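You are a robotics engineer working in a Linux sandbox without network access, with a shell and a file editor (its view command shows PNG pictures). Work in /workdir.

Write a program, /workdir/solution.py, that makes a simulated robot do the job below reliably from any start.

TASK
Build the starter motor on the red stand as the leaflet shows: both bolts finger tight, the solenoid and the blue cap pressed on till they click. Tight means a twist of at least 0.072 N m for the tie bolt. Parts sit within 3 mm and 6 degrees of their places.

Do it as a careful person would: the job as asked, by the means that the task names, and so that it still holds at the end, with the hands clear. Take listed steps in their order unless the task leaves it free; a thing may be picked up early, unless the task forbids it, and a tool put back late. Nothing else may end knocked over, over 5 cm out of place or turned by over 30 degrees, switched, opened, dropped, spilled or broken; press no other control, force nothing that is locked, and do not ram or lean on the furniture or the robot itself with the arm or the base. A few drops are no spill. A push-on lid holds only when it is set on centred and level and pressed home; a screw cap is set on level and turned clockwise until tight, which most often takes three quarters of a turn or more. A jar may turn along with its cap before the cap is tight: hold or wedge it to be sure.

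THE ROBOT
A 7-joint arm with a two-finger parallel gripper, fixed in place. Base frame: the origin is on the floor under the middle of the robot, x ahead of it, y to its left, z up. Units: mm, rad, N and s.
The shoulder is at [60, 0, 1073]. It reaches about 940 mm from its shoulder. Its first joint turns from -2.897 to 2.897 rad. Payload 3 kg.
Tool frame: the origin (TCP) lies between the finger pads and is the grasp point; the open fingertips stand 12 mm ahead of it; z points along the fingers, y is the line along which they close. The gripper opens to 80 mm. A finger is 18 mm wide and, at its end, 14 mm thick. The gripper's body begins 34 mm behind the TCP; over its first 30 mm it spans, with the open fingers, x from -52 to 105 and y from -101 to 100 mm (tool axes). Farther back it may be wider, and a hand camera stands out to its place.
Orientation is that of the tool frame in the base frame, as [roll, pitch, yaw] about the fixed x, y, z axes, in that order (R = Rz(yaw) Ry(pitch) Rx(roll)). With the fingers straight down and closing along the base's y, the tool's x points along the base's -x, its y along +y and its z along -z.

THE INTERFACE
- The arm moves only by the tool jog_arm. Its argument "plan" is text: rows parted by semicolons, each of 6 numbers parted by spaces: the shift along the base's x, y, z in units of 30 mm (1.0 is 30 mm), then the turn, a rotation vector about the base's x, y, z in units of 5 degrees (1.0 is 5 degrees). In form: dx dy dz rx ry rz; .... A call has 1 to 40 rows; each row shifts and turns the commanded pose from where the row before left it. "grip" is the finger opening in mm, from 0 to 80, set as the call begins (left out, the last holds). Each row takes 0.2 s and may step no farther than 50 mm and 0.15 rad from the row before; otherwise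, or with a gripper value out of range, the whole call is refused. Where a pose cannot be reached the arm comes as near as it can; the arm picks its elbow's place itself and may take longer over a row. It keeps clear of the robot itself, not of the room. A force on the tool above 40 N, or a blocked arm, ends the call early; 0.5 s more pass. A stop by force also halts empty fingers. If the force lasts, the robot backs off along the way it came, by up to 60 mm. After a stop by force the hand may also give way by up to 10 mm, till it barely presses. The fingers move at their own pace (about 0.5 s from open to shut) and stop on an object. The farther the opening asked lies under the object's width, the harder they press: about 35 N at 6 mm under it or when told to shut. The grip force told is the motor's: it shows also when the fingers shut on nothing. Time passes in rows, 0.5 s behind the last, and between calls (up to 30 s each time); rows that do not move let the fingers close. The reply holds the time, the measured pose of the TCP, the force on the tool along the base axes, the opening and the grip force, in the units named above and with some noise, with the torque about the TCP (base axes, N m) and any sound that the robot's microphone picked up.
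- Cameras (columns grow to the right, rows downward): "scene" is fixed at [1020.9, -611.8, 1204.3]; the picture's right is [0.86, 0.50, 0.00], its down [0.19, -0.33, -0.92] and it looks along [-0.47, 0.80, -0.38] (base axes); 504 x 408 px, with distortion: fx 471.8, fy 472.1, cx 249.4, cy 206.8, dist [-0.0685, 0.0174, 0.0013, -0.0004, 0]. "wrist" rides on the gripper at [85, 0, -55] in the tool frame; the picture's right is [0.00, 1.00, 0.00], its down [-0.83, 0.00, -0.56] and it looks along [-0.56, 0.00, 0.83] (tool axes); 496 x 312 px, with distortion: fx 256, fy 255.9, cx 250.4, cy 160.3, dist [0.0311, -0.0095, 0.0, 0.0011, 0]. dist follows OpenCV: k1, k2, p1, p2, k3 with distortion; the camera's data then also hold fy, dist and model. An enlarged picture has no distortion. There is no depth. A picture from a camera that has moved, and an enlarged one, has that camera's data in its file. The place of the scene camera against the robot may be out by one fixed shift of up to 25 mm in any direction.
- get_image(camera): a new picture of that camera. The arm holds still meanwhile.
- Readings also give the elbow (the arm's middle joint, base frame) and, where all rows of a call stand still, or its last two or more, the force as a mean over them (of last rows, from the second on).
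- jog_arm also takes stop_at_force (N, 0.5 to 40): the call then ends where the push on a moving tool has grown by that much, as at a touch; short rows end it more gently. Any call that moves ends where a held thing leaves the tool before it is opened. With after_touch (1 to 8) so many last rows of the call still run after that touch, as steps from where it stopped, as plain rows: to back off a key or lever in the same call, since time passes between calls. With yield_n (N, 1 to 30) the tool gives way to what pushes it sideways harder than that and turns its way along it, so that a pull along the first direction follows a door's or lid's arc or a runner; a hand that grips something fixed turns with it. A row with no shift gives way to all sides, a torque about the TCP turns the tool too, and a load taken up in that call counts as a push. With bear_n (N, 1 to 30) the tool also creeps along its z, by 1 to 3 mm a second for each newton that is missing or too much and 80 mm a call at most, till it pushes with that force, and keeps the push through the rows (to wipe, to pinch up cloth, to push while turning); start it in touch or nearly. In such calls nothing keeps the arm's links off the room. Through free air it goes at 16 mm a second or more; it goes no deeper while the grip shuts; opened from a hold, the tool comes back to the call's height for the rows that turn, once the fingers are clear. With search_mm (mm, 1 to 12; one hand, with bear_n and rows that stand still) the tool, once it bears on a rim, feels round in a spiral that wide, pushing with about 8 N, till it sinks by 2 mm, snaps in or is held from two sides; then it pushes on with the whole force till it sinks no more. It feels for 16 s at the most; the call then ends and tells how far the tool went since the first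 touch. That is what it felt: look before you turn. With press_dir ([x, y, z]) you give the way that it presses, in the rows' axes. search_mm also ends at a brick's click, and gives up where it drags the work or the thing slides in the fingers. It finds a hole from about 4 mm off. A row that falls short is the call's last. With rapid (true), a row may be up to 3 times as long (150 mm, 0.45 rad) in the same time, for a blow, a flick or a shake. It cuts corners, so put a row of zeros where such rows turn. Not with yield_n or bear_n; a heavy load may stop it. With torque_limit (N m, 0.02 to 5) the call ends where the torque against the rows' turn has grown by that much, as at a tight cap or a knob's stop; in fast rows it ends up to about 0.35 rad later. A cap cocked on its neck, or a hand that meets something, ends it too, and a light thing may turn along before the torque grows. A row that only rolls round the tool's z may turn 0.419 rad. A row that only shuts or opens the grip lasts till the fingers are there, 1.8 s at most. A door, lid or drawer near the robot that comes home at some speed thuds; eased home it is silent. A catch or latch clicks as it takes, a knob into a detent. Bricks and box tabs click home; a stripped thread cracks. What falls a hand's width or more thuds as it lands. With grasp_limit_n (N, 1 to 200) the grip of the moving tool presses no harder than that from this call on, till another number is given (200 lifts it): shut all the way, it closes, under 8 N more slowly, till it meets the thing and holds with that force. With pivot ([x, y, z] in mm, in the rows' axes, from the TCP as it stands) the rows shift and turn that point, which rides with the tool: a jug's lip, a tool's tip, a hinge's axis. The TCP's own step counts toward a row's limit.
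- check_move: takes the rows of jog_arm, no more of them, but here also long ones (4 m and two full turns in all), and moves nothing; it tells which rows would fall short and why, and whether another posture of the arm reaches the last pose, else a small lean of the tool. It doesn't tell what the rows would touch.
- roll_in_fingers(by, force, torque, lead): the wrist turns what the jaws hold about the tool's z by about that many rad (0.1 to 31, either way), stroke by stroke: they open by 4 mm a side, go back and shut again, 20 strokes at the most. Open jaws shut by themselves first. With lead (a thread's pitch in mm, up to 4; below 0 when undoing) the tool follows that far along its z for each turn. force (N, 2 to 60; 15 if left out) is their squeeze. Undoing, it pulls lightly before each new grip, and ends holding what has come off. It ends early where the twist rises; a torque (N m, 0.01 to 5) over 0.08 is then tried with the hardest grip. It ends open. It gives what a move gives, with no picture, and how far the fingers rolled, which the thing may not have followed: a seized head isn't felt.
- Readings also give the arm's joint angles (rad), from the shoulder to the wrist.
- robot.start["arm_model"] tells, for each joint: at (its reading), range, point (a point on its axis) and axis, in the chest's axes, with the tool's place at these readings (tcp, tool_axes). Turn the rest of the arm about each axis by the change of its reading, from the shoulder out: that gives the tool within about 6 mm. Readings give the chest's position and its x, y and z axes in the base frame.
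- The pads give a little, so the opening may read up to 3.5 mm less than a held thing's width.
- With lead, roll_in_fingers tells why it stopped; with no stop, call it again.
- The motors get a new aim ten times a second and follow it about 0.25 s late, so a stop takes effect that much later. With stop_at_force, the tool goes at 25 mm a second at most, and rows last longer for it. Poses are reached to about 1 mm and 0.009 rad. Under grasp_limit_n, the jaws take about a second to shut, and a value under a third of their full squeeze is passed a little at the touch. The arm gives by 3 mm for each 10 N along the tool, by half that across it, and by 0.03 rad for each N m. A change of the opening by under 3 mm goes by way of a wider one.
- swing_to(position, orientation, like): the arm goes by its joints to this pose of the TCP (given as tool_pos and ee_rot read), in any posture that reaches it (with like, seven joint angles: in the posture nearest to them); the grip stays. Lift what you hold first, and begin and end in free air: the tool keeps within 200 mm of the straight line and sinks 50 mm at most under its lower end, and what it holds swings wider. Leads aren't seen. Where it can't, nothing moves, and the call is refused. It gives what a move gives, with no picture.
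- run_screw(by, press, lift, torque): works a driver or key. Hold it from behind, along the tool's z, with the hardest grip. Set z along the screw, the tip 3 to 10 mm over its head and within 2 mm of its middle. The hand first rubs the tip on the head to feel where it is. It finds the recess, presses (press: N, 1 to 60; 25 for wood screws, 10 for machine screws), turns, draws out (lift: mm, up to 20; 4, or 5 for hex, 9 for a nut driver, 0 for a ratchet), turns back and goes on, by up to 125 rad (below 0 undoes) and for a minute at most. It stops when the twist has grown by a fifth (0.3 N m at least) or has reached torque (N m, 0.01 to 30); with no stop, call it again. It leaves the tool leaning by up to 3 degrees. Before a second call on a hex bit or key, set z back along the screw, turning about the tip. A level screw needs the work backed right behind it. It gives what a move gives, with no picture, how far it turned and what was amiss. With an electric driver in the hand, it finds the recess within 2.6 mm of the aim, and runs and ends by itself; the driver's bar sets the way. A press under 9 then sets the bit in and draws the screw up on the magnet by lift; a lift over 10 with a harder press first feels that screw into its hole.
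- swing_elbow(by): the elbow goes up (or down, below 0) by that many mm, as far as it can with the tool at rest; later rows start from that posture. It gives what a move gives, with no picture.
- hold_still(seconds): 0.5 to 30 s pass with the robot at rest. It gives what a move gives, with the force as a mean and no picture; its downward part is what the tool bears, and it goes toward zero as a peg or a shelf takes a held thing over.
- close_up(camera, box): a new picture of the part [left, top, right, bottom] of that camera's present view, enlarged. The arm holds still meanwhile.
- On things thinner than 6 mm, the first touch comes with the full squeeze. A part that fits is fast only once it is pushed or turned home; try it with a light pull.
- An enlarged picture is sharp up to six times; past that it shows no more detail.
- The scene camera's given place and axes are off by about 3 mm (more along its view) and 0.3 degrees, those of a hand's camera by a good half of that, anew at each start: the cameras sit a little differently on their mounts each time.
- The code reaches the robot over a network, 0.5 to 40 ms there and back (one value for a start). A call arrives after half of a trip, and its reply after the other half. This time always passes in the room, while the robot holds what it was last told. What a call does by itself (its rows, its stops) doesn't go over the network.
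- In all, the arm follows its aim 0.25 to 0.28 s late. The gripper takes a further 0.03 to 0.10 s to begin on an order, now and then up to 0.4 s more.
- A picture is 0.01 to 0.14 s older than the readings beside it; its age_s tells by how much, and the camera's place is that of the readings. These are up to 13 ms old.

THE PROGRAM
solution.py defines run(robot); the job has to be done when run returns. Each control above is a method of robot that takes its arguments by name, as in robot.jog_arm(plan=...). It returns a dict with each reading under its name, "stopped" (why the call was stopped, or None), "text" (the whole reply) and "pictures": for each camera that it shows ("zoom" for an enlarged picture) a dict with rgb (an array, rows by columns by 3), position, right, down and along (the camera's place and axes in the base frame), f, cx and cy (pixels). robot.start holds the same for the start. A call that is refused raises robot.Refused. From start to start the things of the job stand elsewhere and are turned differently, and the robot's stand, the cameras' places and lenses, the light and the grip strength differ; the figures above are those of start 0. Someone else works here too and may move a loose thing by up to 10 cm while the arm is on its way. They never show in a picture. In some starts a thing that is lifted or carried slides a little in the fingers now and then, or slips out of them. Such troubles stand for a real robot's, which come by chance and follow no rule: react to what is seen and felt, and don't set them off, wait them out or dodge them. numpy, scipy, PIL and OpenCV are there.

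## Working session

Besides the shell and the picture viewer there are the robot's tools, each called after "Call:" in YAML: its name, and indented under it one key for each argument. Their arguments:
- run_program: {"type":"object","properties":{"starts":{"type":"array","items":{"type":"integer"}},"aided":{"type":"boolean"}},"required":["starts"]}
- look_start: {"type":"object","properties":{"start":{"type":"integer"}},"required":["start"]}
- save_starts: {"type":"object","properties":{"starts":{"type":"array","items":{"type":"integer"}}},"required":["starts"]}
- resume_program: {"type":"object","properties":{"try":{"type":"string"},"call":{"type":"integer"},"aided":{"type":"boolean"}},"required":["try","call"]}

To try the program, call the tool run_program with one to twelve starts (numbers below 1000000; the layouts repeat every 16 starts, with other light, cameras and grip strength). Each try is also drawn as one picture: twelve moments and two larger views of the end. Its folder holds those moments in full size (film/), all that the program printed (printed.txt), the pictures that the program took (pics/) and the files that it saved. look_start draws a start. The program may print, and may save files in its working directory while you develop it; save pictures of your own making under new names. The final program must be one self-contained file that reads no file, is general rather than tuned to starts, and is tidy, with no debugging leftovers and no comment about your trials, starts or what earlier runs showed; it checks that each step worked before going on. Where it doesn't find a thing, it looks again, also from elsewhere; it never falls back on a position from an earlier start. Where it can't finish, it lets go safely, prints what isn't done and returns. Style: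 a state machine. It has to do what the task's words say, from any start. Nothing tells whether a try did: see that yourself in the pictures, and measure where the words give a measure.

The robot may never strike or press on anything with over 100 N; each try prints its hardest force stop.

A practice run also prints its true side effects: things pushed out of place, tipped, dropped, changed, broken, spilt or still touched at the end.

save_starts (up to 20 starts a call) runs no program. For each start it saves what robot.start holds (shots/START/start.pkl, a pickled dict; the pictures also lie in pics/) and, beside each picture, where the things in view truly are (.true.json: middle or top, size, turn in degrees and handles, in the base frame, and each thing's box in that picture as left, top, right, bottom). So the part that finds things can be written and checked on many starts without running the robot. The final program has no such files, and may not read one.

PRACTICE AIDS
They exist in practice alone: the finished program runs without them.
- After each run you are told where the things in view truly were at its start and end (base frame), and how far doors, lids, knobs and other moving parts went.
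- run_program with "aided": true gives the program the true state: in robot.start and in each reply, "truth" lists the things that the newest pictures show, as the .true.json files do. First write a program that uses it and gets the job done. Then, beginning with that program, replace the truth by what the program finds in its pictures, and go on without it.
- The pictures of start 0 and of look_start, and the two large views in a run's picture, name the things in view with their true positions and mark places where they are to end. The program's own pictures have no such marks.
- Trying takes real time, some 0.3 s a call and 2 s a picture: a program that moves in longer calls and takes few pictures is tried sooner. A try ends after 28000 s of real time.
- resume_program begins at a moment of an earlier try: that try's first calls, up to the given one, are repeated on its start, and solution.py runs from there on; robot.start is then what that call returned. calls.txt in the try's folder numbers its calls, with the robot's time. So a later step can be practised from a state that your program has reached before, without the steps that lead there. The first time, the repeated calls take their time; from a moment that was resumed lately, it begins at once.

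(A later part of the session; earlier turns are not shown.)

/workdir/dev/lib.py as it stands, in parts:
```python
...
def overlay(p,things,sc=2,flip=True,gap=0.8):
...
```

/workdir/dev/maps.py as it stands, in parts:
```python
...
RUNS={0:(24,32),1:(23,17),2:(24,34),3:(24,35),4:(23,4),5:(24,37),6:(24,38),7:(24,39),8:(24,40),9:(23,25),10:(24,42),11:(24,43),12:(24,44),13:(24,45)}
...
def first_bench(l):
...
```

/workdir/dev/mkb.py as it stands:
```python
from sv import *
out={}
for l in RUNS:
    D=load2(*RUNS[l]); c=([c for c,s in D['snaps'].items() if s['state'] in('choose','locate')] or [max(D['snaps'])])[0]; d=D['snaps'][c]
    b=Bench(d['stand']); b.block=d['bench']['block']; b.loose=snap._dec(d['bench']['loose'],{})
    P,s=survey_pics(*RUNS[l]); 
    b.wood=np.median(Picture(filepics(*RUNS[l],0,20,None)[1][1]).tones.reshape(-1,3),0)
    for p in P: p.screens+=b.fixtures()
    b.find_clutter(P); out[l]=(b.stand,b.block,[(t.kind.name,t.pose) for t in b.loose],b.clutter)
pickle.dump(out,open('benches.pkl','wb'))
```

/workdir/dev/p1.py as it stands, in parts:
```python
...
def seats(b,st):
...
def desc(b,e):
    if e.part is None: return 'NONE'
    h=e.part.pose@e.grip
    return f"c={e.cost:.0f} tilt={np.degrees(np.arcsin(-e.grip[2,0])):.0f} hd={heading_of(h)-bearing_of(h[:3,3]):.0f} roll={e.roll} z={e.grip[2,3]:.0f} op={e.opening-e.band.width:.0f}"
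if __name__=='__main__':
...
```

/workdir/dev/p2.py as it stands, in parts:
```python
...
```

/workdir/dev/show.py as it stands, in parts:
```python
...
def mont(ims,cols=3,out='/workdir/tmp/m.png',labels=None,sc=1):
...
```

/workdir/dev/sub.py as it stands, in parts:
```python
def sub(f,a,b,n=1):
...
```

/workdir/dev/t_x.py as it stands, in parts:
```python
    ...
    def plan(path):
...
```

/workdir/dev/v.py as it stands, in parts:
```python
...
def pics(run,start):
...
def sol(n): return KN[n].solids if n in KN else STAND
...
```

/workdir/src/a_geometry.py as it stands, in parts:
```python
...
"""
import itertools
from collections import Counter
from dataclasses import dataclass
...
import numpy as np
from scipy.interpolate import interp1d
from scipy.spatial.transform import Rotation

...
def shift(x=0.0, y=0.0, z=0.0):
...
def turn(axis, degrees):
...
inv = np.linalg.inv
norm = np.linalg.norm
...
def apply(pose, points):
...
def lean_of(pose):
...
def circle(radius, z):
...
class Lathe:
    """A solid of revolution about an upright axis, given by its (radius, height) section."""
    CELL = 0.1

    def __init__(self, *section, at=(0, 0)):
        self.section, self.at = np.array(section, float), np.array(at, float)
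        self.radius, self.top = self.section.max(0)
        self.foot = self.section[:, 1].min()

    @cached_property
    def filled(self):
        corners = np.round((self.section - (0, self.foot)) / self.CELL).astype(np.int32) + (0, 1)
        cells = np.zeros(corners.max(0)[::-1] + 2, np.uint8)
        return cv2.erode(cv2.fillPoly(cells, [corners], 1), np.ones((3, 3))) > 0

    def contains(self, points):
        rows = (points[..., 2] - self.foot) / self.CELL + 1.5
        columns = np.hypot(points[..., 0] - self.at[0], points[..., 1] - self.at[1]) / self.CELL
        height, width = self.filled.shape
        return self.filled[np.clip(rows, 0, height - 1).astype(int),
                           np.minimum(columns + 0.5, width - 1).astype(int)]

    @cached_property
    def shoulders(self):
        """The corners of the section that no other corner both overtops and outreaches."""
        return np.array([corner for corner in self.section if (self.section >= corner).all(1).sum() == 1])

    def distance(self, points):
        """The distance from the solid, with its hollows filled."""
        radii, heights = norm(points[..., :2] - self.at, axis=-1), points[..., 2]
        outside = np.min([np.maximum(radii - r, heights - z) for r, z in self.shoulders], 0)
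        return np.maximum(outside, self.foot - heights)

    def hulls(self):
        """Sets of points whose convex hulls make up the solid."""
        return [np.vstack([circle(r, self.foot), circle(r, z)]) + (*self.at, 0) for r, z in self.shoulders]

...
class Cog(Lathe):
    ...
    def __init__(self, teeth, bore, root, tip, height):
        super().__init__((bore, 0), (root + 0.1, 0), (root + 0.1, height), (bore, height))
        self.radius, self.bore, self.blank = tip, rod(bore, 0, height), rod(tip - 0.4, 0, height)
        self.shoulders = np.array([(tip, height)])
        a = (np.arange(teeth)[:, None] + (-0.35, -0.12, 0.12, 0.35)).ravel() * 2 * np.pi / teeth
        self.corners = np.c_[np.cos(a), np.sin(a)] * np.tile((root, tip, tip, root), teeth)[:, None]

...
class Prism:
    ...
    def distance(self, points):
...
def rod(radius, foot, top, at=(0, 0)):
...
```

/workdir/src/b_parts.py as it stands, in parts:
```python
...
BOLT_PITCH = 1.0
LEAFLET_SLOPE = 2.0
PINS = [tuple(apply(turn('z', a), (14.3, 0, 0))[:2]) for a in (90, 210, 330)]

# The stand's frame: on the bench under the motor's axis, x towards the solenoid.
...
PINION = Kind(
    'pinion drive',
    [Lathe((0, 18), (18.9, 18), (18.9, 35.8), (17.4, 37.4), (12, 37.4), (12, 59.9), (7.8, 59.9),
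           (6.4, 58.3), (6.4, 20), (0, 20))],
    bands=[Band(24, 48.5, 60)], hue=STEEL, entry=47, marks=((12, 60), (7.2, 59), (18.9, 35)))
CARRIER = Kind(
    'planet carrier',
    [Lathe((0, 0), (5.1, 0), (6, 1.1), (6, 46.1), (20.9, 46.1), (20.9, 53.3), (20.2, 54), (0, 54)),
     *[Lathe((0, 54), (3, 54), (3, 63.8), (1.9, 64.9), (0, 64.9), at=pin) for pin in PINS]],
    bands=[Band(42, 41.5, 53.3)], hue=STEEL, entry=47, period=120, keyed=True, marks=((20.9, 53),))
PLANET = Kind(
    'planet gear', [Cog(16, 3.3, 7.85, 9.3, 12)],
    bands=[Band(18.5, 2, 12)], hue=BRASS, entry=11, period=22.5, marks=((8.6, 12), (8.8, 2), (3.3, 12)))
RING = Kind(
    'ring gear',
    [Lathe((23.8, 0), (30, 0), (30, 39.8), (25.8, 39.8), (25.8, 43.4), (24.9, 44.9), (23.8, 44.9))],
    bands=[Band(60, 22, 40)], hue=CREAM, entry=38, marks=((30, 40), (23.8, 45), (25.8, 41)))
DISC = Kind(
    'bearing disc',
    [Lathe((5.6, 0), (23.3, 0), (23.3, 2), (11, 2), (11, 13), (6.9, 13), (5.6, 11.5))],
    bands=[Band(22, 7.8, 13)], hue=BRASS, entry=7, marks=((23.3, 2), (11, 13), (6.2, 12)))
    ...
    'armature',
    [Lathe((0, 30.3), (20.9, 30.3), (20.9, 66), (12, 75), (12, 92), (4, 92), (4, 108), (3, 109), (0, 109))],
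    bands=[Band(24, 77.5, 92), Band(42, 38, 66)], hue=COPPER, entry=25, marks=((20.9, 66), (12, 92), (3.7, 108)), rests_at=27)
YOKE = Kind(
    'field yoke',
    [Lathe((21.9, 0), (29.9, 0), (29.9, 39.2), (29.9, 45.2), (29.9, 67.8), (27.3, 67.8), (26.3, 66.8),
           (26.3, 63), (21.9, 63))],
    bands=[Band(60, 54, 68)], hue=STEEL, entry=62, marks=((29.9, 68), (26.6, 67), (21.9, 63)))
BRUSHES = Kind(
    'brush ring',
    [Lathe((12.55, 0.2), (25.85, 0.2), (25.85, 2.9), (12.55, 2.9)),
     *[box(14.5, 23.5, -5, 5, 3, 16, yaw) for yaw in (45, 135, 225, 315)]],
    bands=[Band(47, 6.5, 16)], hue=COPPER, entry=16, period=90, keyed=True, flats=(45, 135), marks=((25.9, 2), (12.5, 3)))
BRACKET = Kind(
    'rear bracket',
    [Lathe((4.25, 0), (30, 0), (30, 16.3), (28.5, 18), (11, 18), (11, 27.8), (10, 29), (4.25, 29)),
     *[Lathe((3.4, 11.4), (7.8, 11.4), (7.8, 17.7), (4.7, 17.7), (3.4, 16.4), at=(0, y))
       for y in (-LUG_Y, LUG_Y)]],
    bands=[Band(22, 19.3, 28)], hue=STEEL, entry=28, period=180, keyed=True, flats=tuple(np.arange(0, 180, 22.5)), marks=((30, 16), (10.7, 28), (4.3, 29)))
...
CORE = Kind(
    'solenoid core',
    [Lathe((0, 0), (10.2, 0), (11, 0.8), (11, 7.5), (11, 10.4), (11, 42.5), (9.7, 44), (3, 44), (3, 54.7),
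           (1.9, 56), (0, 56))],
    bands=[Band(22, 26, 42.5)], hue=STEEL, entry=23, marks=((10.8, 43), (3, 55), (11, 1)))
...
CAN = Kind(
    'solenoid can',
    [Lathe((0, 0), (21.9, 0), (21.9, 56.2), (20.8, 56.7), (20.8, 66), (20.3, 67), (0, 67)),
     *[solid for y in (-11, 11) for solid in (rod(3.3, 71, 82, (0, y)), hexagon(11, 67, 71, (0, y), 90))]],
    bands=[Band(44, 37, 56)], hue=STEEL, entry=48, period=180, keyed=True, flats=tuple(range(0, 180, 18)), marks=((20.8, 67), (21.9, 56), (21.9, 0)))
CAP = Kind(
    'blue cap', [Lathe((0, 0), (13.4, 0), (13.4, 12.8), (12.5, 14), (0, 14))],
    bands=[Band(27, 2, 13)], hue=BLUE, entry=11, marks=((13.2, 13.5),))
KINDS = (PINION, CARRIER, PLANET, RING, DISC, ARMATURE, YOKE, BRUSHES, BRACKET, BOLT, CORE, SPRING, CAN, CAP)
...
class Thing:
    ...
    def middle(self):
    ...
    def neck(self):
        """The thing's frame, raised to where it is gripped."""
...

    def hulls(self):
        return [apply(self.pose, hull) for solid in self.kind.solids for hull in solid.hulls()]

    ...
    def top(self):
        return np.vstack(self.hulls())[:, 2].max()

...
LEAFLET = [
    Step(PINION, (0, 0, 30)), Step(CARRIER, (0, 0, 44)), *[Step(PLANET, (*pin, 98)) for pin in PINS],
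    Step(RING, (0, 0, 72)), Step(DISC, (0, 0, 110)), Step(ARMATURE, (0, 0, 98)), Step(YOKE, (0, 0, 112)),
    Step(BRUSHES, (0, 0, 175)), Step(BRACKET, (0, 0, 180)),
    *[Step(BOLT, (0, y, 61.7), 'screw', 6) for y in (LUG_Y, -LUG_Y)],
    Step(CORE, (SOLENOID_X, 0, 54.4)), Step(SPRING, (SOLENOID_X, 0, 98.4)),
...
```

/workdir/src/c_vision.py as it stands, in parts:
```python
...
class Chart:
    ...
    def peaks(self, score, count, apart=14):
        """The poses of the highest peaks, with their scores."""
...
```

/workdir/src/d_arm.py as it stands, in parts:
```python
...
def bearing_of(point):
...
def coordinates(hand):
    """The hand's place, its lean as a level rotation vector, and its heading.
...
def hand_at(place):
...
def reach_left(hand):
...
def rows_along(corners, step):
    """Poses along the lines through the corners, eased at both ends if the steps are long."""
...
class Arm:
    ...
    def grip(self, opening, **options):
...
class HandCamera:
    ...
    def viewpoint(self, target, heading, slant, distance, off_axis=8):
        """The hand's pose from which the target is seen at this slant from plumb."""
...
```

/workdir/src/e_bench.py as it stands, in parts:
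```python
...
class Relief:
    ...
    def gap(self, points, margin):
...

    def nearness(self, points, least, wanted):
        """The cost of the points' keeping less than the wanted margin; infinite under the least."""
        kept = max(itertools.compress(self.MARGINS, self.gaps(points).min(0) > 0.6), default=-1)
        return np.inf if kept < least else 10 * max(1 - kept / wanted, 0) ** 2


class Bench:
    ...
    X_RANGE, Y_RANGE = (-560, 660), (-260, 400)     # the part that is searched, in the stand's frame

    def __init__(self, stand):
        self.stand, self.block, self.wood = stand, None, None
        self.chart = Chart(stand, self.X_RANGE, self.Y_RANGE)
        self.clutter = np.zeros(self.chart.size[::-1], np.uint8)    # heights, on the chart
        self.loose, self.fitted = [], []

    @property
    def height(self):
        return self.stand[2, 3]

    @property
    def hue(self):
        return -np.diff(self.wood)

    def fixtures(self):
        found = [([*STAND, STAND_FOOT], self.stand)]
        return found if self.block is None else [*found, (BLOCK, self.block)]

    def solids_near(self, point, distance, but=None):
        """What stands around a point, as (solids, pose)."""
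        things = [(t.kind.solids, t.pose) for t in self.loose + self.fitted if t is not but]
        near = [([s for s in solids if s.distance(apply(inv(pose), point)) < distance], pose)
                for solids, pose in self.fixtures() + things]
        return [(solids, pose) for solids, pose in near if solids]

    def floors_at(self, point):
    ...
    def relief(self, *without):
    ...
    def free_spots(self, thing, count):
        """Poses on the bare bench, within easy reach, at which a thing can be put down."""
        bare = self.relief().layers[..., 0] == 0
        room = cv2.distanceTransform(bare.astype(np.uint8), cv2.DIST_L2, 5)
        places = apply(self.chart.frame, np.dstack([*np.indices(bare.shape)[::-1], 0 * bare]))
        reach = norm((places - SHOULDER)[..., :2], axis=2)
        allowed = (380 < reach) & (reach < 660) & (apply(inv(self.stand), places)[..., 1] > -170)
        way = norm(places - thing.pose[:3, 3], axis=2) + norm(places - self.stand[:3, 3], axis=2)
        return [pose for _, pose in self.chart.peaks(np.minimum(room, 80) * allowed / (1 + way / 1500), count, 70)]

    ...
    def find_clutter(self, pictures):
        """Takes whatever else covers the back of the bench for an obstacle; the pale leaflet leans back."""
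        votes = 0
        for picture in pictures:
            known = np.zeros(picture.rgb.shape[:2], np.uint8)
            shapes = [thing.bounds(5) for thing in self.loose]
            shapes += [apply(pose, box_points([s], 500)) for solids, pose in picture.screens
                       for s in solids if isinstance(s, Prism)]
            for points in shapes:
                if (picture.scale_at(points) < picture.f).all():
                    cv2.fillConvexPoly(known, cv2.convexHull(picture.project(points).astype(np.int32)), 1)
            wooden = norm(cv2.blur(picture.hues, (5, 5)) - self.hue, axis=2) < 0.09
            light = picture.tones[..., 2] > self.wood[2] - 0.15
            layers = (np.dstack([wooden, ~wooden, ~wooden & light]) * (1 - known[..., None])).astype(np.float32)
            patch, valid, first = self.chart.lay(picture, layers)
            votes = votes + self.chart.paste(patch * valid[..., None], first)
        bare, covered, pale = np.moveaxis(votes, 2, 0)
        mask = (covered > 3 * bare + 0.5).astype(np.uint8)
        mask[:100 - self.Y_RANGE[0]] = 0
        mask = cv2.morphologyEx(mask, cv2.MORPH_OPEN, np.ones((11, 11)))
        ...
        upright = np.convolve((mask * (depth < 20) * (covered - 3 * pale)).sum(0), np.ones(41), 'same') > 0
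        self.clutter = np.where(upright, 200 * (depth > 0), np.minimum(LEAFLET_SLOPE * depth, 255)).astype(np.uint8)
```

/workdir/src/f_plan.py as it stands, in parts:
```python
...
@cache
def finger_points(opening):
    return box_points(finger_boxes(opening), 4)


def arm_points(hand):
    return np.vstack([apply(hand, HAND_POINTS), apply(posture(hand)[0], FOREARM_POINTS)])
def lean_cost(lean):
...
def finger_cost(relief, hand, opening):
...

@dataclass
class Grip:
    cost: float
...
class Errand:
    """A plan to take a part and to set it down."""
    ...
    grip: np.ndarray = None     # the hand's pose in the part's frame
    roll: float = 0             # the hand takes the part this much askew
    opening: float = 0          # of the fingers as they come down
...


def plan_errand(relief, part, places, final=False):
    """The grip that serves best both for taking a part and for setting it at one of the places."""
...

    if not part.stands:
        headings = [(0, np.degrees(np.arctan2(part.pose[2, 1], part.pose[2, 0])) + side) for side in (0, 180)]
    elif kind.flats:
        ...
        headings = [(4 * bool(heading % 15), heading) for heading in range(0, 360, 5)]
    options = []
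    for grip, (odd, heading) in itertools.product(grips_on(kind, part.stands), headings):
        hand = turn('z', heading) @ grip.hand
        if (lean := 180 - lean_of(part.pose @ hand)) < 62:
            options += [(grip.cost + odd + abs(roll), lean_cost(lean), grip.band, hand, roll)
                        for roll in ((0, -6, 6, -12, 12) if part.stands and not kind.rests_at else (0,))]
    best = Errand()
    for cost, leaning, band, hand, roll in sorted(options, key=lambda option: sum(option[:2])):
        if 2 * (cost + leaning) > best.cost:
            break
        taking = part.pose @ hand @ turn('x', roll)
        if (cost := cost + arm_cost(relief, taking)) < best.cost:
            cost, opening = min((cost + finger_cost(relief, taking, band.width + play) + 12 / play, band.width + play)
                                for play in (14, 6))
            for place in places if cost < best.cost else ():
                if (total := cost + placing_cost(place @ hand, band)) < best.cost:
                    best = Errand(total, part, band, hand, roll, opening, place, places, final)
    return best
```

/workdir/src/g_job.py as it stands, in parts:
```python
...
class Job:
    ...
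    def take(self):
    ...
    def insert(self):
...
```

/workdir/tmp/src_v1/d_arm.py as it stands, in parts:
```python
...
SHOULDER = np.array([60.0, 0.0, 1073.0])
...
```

View /workdir/tmp/m.png

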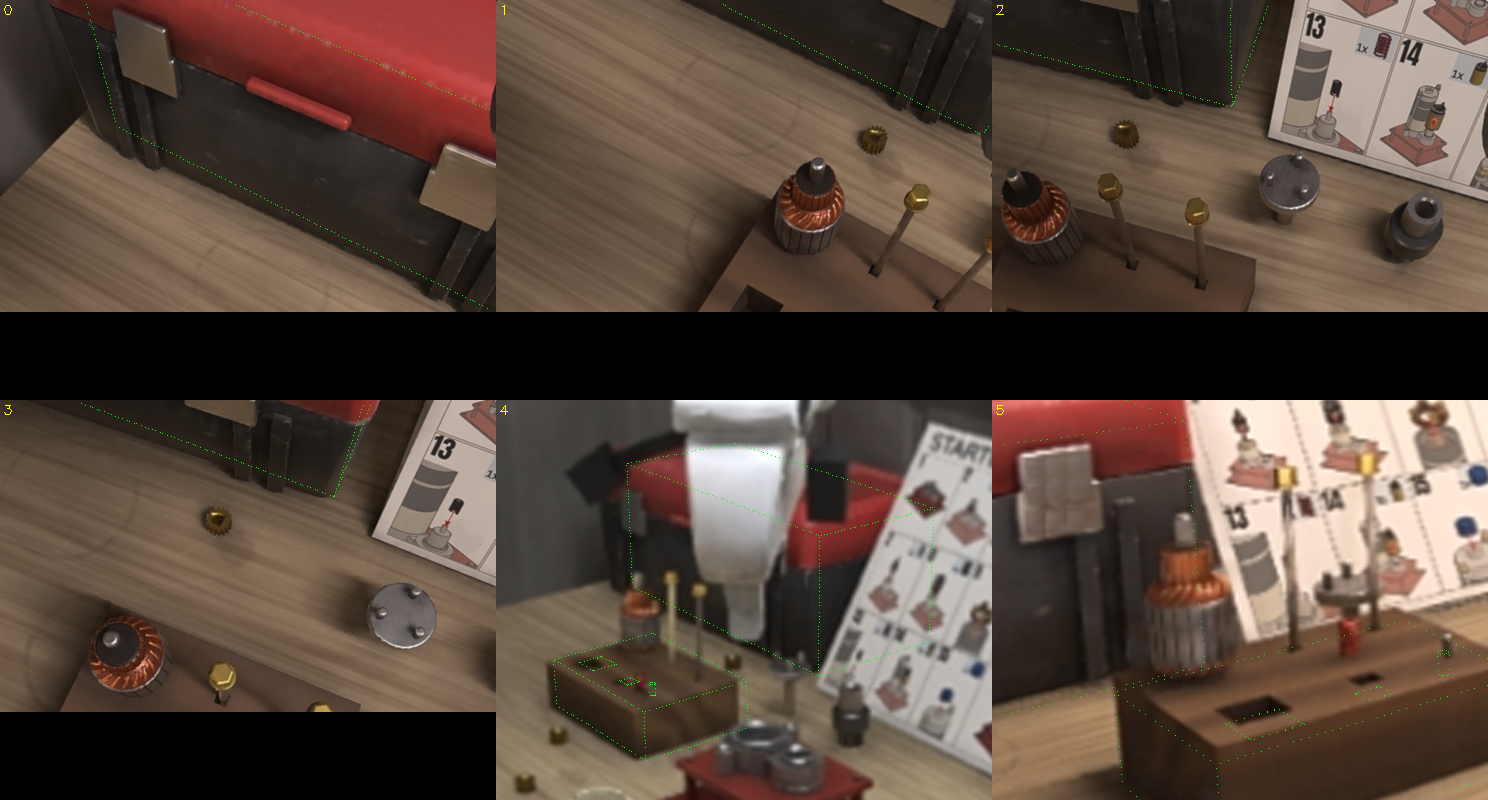

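```bash
cd /workdir/dev && python3 - <<'E'
from sub import sub
f='src/f_plan.py'
sub(f,'''@dataclass
class Errand:''','''def skews_for(part):
    """The ways in which the hand may be askew as it shuts on a part, each with its cost."""
    rolls = (0, -6, 6, -12, 12) if part.stands and not part.kind.rests_at else (0,)
    asides = (0, -24, 24) if part.stands and part.kind.height < 15 else (0,)
    return [(abs(roll) + abs(aside) / 3, shift(y=aside) @ turn('x', roll)) for roll in rolls for aside in asides]


@dataclass
class Errand:''')
sub(f,"    roll: float = 0             # the hand takes the part this much askew","    skew: np.ndarray = None     # from there, the hand's pose as it takes the part")
sub(f,'''    options = []
    for grip, (odd''','''    options, skews = [], skews_for(part)
    for grip, (odd''')
sub(f,'''            options += [(grip.cost + odd + abs(roll), lean_cost(lean), grip.band, hand, roll)
                        for roll in ((0, -6, 6, -12, 12) if part.stands and not kind.rests_at else (0,))]
''','''            options += [(grip.cost + odd + cost, lean_cost(lean), grip.band, hand, skew) for cost, skew in skews]
''')
sub(f,"band, hand, roll in sorted","band, hand, skew in sorted")
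sub(f,"hand @ turn('x', roll)\n        if (cost","hand @ skew\n        if (cost")
sub(f,'''            cost, opening = min((cost + finger_cost(relief, taking, band.width + play) + 12 / play, band.width + play)
''','''            width = band.width + 2 * abs(skew[1, 3])
            cost, opening = min((cost + finger_cost(relief, taking, width + play) + 12 / play, min(width + play, 80))
''')
sub(f,"band, hand, roll, opening","band, hand, skew, opening")
sub('src/e_bench.py','200 * (depth > 0)','TOOLBOX_HEIGHT * (depth > 0)')
sub('src/b_parts.py','LEAFLET_SLOPE = 2.0\n','LEAFLET_SLOPE = 2.0\nTOOLBOX_HEIGHT = 175\n')
sub('dev/p1.py',"roll={e.roll}","roll={lean_of(e.skew):.0f} aside={e.skew[1,3]:.0f}")
E
python3 mkb.py; python3 p2.py | grep -v 'no \|at ('; cat > p3.py <<'E'
from p1 import *
rng=np.random.default_rng(int(sys.argv[1]))
B=[first_bench(l) for l in RUNS]
pool={k:[apply(inv(b.stand),t.pose[:3,3]) for b in B for t in b.loose if t.kind is k] for k in KINDS}
left=sum((pool[k] for k in(PINION,CARRIER,PLANET)),[]); right=sum((pool[k] for k in(RING,DISC,YOKE,BRUSHES,BRACKET,CORE,CAN,CAP)),[])
for n in range(20):
    l=rng.choice([0,1,3,4,5,6,7,8,9,10,11,12,2]); b=first_bench(l); free=[t for t in b.loose if not t.kind.rests_at]; b.loose=[t for t in b.loose if t.kind.rests_at]
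    for t in free:
        R=b.relief()
        while 1:
            src=left if t.kind in(PINION,CARRIER,PLANET) else right
            p=src[rng.integers(len(src))][:2]+rng.normal(0,30,2); t.pose=b.stand@shift(*p)@turn('z',rng.uniform(0,360))
            if norm(t.pose[:2,3]-SHOULDER[:2])<870 and -230<p[1]<(185 if p[0]<300 else 240) and R.gap(apply(t.pose,np.vstack([circle(t.kind.radius,0.5),[(0,0,.5)]])),12 if t.kind.height<30 else 4).min()>0: break
        b.loose.append(t)
    for st in LEAFLET:
        parts=[t for t in b.loose if t.kind is st.kind]
        if not parts: continue
        t=parts[0]
        if not t.kind.rests_at:
          e=plan_errand(b.relief(t),t,seats(b,st),True)
          if e.cost>35:
            spots=[s@turn('z',y) for s in b.free_spots(t,1) for y in range(0,360,30)]
            e2=plan_errand(b.relief(t),t,spots); e3=plan_errand(b.relief(t,*[o for o in b.loose if not o.kind.rests_at]),t,spots); e4=plan_errand(b.relief(t,*b.fitted),t,spots)
            print(l,st.kind.name,apply(inv(b.stand),t.pose[:3,3])[:2].round(),'r',norm(t.pose[:2,3]-SHOULDER[:2]).round(),desc(b,e),f'| via {e2.cost:.0f} no loose {e3.cost:.0f} early {e4.cost:.0f}',flush=True)
        b.loose.remove(t); t.pose=b.stand@shift(*st.seat); b.fitted.append(t)
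E
export OMP_NUM_THREADS=1; (timeout 500 python3 p3.py 1 > ../tmp/a.txt &  timeout 500 python3 p3.py 2 > ../tmp/b.txt; wait); cat ../tmp/a.txt ../tmp/b.txt
```

```text
(2, 'pinion drive', (-322, 126)) edge -260
   as is c=35 tilt=25 hd=-13 roll=6 aside=0 z=67 op=14
(2, 'planet gear', (-414, 78)) edge -260
   as is c=25 tilt=-30 hd=193 roll=0 aside=0 z=17 op=14
(5, 'planet gear', (-285, 181)) edge 228
   as is c=39 tilt=10 hd=-46 roll=0 aside=24 z=18 op=62
(12, 'solenoid can', (16, 129)) edge 187
   as is c=8 tilt=-20 hd=37 roll=0 aside=0 z=59 op=14
7 blue cap [-50. 124.] r 782.0 NONE | via inf no loose inf early 6
8 planet gear [-358.  135.] r 870.0 NONE | via inf no loose inf early inf
1 planet gear [-232.  160.] r 842.0 NONE | via inf no loose inf early inf
6 planet gear [-231.  135.] r 774.0 c=36 tilt=-5 hd=161 roll=0 aside=24 z=21 op=62 | via 38 no loose 35 early 38
6 solenoid can [104. 166.] r 805.0 c=39 tilt=30 hd=98 roll=12 aside=0 z=59 op=14 | via 9 no loose 9 early 4
11 planet gear [-368.  106.] r 845.0 c=45 tilt=-20 hd=174 roll=0 aside=-24 z=19 op=62 | via 45 no loose 45 early 45
6 solenoid core [-147.  -71.] r 556.0 c=42 tilt=-40 hd=45 roll=0 aside=0 z=53 op=14 | via 8 no loose 2 early 8
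```

```bash
cd /workdir && cat >> src/f_plan.py <<'E'
def plan_fitting(bench, part, step):
    seat = bench.stand @ shift(*step.seat) @ shift(z=step.proud)
    seats = [seat @ turn('z', yaw) for yaw in range(0, 360, step.kind.period if step.kind.keyed else 15)]
    return plan_errand(bench.relief(part), part, seats, final=True)


def plan_parking(bench, part):
    """An errand that leaves a part, standing or lying as before, where it is easy to take."""
    rest = min(part.kind.rests, key=lambda rest: abs(lean_of(rest) - lean_of(part.pose)))
    yaws = range(0, 360, 30)
    if lean_of(rest) > 1:
        rest, yaws = rest @ turn('z', 180 - part.uphill), (120, 135, 150)
    places = [shift(*spot) @ turn('z', bearing_of(spot) + yaw) @ rest
              for spot in bench.free_spots(part, 3) for yaw in yaws]
    return plan_errand(bench.relief(part), part, places)


def plan_step(bench, step):
    """The errand that fits the step's part or, where that is awkward, makes it easier."""
    parts = [thing for thing in bench.loose if thing.kind is step.kind]
    plans = [(errand.cost, errand) for errand in (plan_fitting(bench, part, step) for part in parts)]
    if min(cost for cost, _ in plans) > AWKWARD:
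        plans += [(errand.cost + AWKWARD - 5, errand) for errand in (plan_parking(bench, part) for part in parts)]
    if min(cost for cost, _ in plans) == np.inf:
        for other in bench.loose:
            if other not in parts and not other.kind.rests_at and norm(other.middle - parts[0].middle) < 130:
                errand = plan_parking(bench, other)
                plans.append((errand.cost + norm(other.middle - parts[0].middle), errand))
    return min(plans, key=lambda plan: plan[0])[1]


def walled_in(bench):
    """The loose parts that the motor, once it has grown, would keep the arm from."""
    later = copy.copy(bench)
    later.loose, later.fitted = list(bench.loose), list(bench.fitted)
    for step in LEAFLET[len(bench.fitted):]:
        for part in [thing for thing in later.loose if thing.kind is step.kind]:
            behind = apply(inv(bench.stand), part.middle)[1] > 0 and not part.kind.rests_at
            if behind and len(later.fitted) > 7 and plan_fitting(later, part, step).cost > AWKWARD:
                yield part
            later.loose.remove(part)
        later.fitted.append(Thing(step.kind, bench.stand @ shift(*step.seat)))


def plan_view(bench, camera, thing, heading, distance):
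    """A pose of the hand, as near to this heading as may be, from which the camera sees a thing."""
    relief, target = bench.relief(), thing.neck[:3, 3] if thing.stands else thing.middle
    rim = circle(0.6 * thing.kind.radius, thing.top + 1) + (*target[:2], 0)
    options = sorted((abs(aside) / 30 + abs(slant - 22) / 10 + farther / 25, aside, slant, farther)
                     for aside in range(-180, 180, 20) for slant in range(-18, 53, 10) for farther in (0, 50, 110, 180))
    best = np.inf, None
    for cost, aside, slant, farther in options:
        if cost > best[0]:
            break
        view = camera.viewpoint(target, heading + aside, slant, distance + farther)
        points = np.vstack([arm_points(view), apply(view, finger_points(80))])
        if reach_left(view) > 8 and relief.gap(points, 12).min() > 5:
            rays = np.linspace(rim, apply(view, CAMERA_PLACE), 80)
            cost += 12 * (relief.gap(rays, 0) < 0).any(0).mean()
            best = min(best, (cost, view), key=lambda option: option[0])
    return best[1]


def at_height(pose, z):
    return shift(z=z - pose[2, 3]) @ pose


def lowest_heights(relief, track, points, margin):
    """For each pose of the hand: the TCP's least height at which the arm and these points keep the margin."""
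    return np.array([hand[2, 3] - relief.gap(np.vstack([apply(hand, points), arm_points(hand)]), margin).min()
                     for hand in track])


def high_route(bench, start, goal):
    """The corners of a way for the empty hand: up, over everything, and down."""
    points = np.vstack([finger_points(0), finger_points(80)])[::5]
    level = lowest_heights(bench.relief(), [start, *rows_along((start, goal), 10)], points, 12).max() + 8
    if norm((goal - start)[:2, 3]) > 90:
        level = max(level, bench.height + 130)
    return [at_height(end, level) for end in (start, goal) if end[2, 3] < level] + [goal]


def low_route(bench, start, goal, part, held):
    """The rows of a way on which a carried part, should it fall, comes to the least harm."""
    relief, load = bench.relief(part), Thing(part.kind, held).skin()
    points = np.vstack([finger_points(part.kind.bands[0].width)[::5], load])
    first, way = coordinates(start), coordinates(goal) - coordinates(start)
    across = np.r_[way[1], -way[0], 0, 0, 0, 0] / max(norm(way[:2]), 150)
    routes = []
    for aside, share in [(0, 0.5), *itertools.product((-160, -100, -50, 50, 100, 160), (0.15, 0.5, 0.9))]:
        track = [start, *rows_along((start, hand_at(first + share * way + aside * across), goal), 10)]
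        heights = ndimage.maximum_filter1d(lowest_heights(relief, track, points, 7), 5) + 9
        heights[-1] = max(heights[-1], goal[2, 3])
        hurdles, count = ndimage.label([relief.covers(apply(hand, load), 12) for hand in track])
        for hurdle in range(1, count + 1):
            heights[hurdles == hurdle] = heights[hurdles == hurdle].max()
        route = [at_height(hand, z) for hand, z in zip(track, heights)]
        strays = (min(apply(inv(bench.stand), hand[:3, 3])[1] for hand in route[len(route) // 4:]) < -190
                  or min(map(reach_left, route[::3])) < -2)
        routes.append((strays, (heights - start[2, 3] + 25 + 150 * (hurdles > 0)).sum(), route))
    route = min(routes, key=lambda option: option[:2])[2]
    return [row for leg in ((start, route[0]), route, (route[-1], goal)) for row in rows_along(leg, 22)]


E
python3 - <<'E'
import sys; sys.path.insert(0,'dev')
from sub import sub
f='src/f_plan.py'
sub(f,"np.degrees(np.arctan2(part.pose[2, 1], part.pose[2, 0])) + side","part.uphill + side")
sub(f,"\n\n\n@cache\ndef finger_points","\nAWKWARD = 30    # an errand's cost above which a detour is worth a thought\n\n\n@cache\ndef finger_points")
f='src/a_geometry.py'
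sub(f,'import itertools\n','import copy\nimport itertools\n')
sub(f,'from scipy.interpolate import interp1d\n','from scipy import ndimage\nfrom scipy.interpolate import interp1d\nfrom scipy.spatial import ConvexHull\n')
sub(f,'''    def contains(self, points):
        return self.distance(points) < -0.1
''','''    def profile(self):
        """Points (radius, height) that bound the solid as it spins about the origin."""
        return [(norm(self.corners, axis=1).max(), z) for z in (self.foot, self.top)]

    def contains(self, points):
        return self.distance(points) < -0.1
''')
sub(f,'''    def hulls(self):
        """Sets''','''    def profile(self):
        return np.vstack([self.section, self.shoulders]) + (norm(self.at), 0)

    def hulls(self):
        """Sets''')
sub(f,"self.shoulders = np.array([(tip, height)])","self.shoulders = np.array([(tip, height), (tip, 0)])")
f='src/b_parts.py'
sub(f,'''    @property
    def radius(self):
        return max(norm(s.at) + s.radius for s in self.solids if isinstance(s, Lathe))
''','''    @cached_property
    def profile(self):
        return np.vstack([solid.profile() for solid in self.solids])

    @property
    def radius(self):
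        return self.profile[:, 0].max()

    @cached_property
    def rests(self):
        """The poses in which it can come to rest on a level floor, with its middle over the origin."""
        hull, found = ConvexHull(np.vstack([self.profile, self.profile * (-1, 1)])), []
        for ends, (outward, upward, offset) in zip(hull.points[hull.simplices], hull.equations):
            pose = shift(z=-offset) @ turn('y', np.degrees(np.arctan2(outward, -upward)))
            pose[0, 3] = -pose[0, 2] * self.height / 2
            first, last = sorted(apply(pose, np.insert(ends, 1, 0, axis=1))[:, 0])
            if outward > -1e-6 and first < 0 < last and last - first > 0.15 * self.height:
                found.append(pose)
        return found
''')
sub(f,'''    def hulls(self):
        return [apply''','''    @property
    def uphill(self):
        """The direction, about its own axis, of the side that is uppermost."""
        return np.degrees(np.arctan2(self.pose[2, 1], self.pose[2, 0]))

    def skin(self):
        """Points on the thing's outside, however it is turned about its axis."""
        rings = [circle(r, z) for r, z in self.kind.profile]
        return apply(self.pose, np.vstack([*rings, np.linspace(0, (0, 0, self.kind.height), 15)]))

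    def hulls(self):
        return [apply''')
sub(f,"return np.vstack(self.hulls())[:, 2].max()","return self.skin()[:, 2].max()")
sub(f,'''[Lathe((0, 18), (18.9, 18), (18.9, 35.8), (17.4, 37.4), (12, 37.4), (12, 59.9), (7.8, 59.9),
           (6.4, 58.3), (6.4, 20), (0, 20))]''','''[Lathe((0, 18), (18.9, 18), (18.9, 35.8), (17.4, 37.4), (12, 37.4), (12, 59.9), (7.8, 59.9),
           (6.4, 58.3), (6.4, 20), (0, 20)), rod(11, 0, 18.1)]''')
sub(f,"(3, 109), (0, 109))]","(3, 109), (0, 109)),\n     rod(5, 0, 30.4)]")
f='src/e_bench.py'
sub(f,'''    def nearness(''','''    def covers(self, points, margin):
        """Whether anything but the bare bench is under the points."""
        return self.gap(points * (1, 1, 0) + (0, 0, self.floor + 0.5), margin).min() < 0

    def nearness(''')
sub(f,"return [pose for _, pose in self.chart.peaks(np.minimum","return [pose[:3, 3] for _, pose in self.chart.peaks(np.minimum")
sub(f,'"""Poses on the bare bench','"""Places on the bare bench')
E
cd dev; python3 - <<'E'
from v import *
for k in KINDS: print(k.name,[(round(lean_of(r)),round(Thing(k,r).middle[2],1)) for r in k.rests])
ims=[]
for r,s in ((23,4),(24,35),(24,44)):
    D,P=pics(r,s)
    for p in P:
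        n,T=p.d['fits'][-1]
        if (n=='pinion drive' and p.d['state']=='check_grip') or (n=='armature' and p.d['state']=='check_grip'): ims.append(overlay(p,[(sol(n),T)],1))
mont(ims,3)
E
```

```text
pinion drive [(180, np.float64(30.0)), (90, np.float64(18.9)), (0, np.float64(30.0))]
planet carrier [(72, np.float64(15.6)), (180, np.float64(32.4)), (0, np.float64(32.4))]
planet gear [(180, np.float64(6.0)), (90, np.float64(9.3)), (0, np.float64(6.0))]
ring gear [(0, np.float64(22.4)), (180, np.float64(22.4)), (90, np.float64(30.0))]
bearing disc [(0, np.float64(6.5)), (180, np.float64(6.5))]
armature [(90, np.float64(20.9))]
field yoke [(0, np.float64(33.9)), (90, np.float64(29.9)), (180, np.float64(33.9))]
brush ring [(0, np.float64(7.8)), (180, np.float64(8.0)), (98, np.float64(24.9))]
rear bracket [(180, np.float64(14.5)), (90, np.float64(44.8)), (0, np.float64(14.5))]
tie bolt [(89, np.float64(4.4))]
solenoid core [(90, np.float64(11.0)), (0, np.float64(28.0))]
return spring [(0, np.float64(9.5)), (90, np.float64(5.8)), (180, np.float64(10.0))]
solenoid can [(0, np.float64(41.0)), (180, np.float64(41.0)), (90, np.float64(21.9))]
blue cap [(0, np.float64(7.0)), (180, np.float64(7.0)), (90, np.float64(13.4))]
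```

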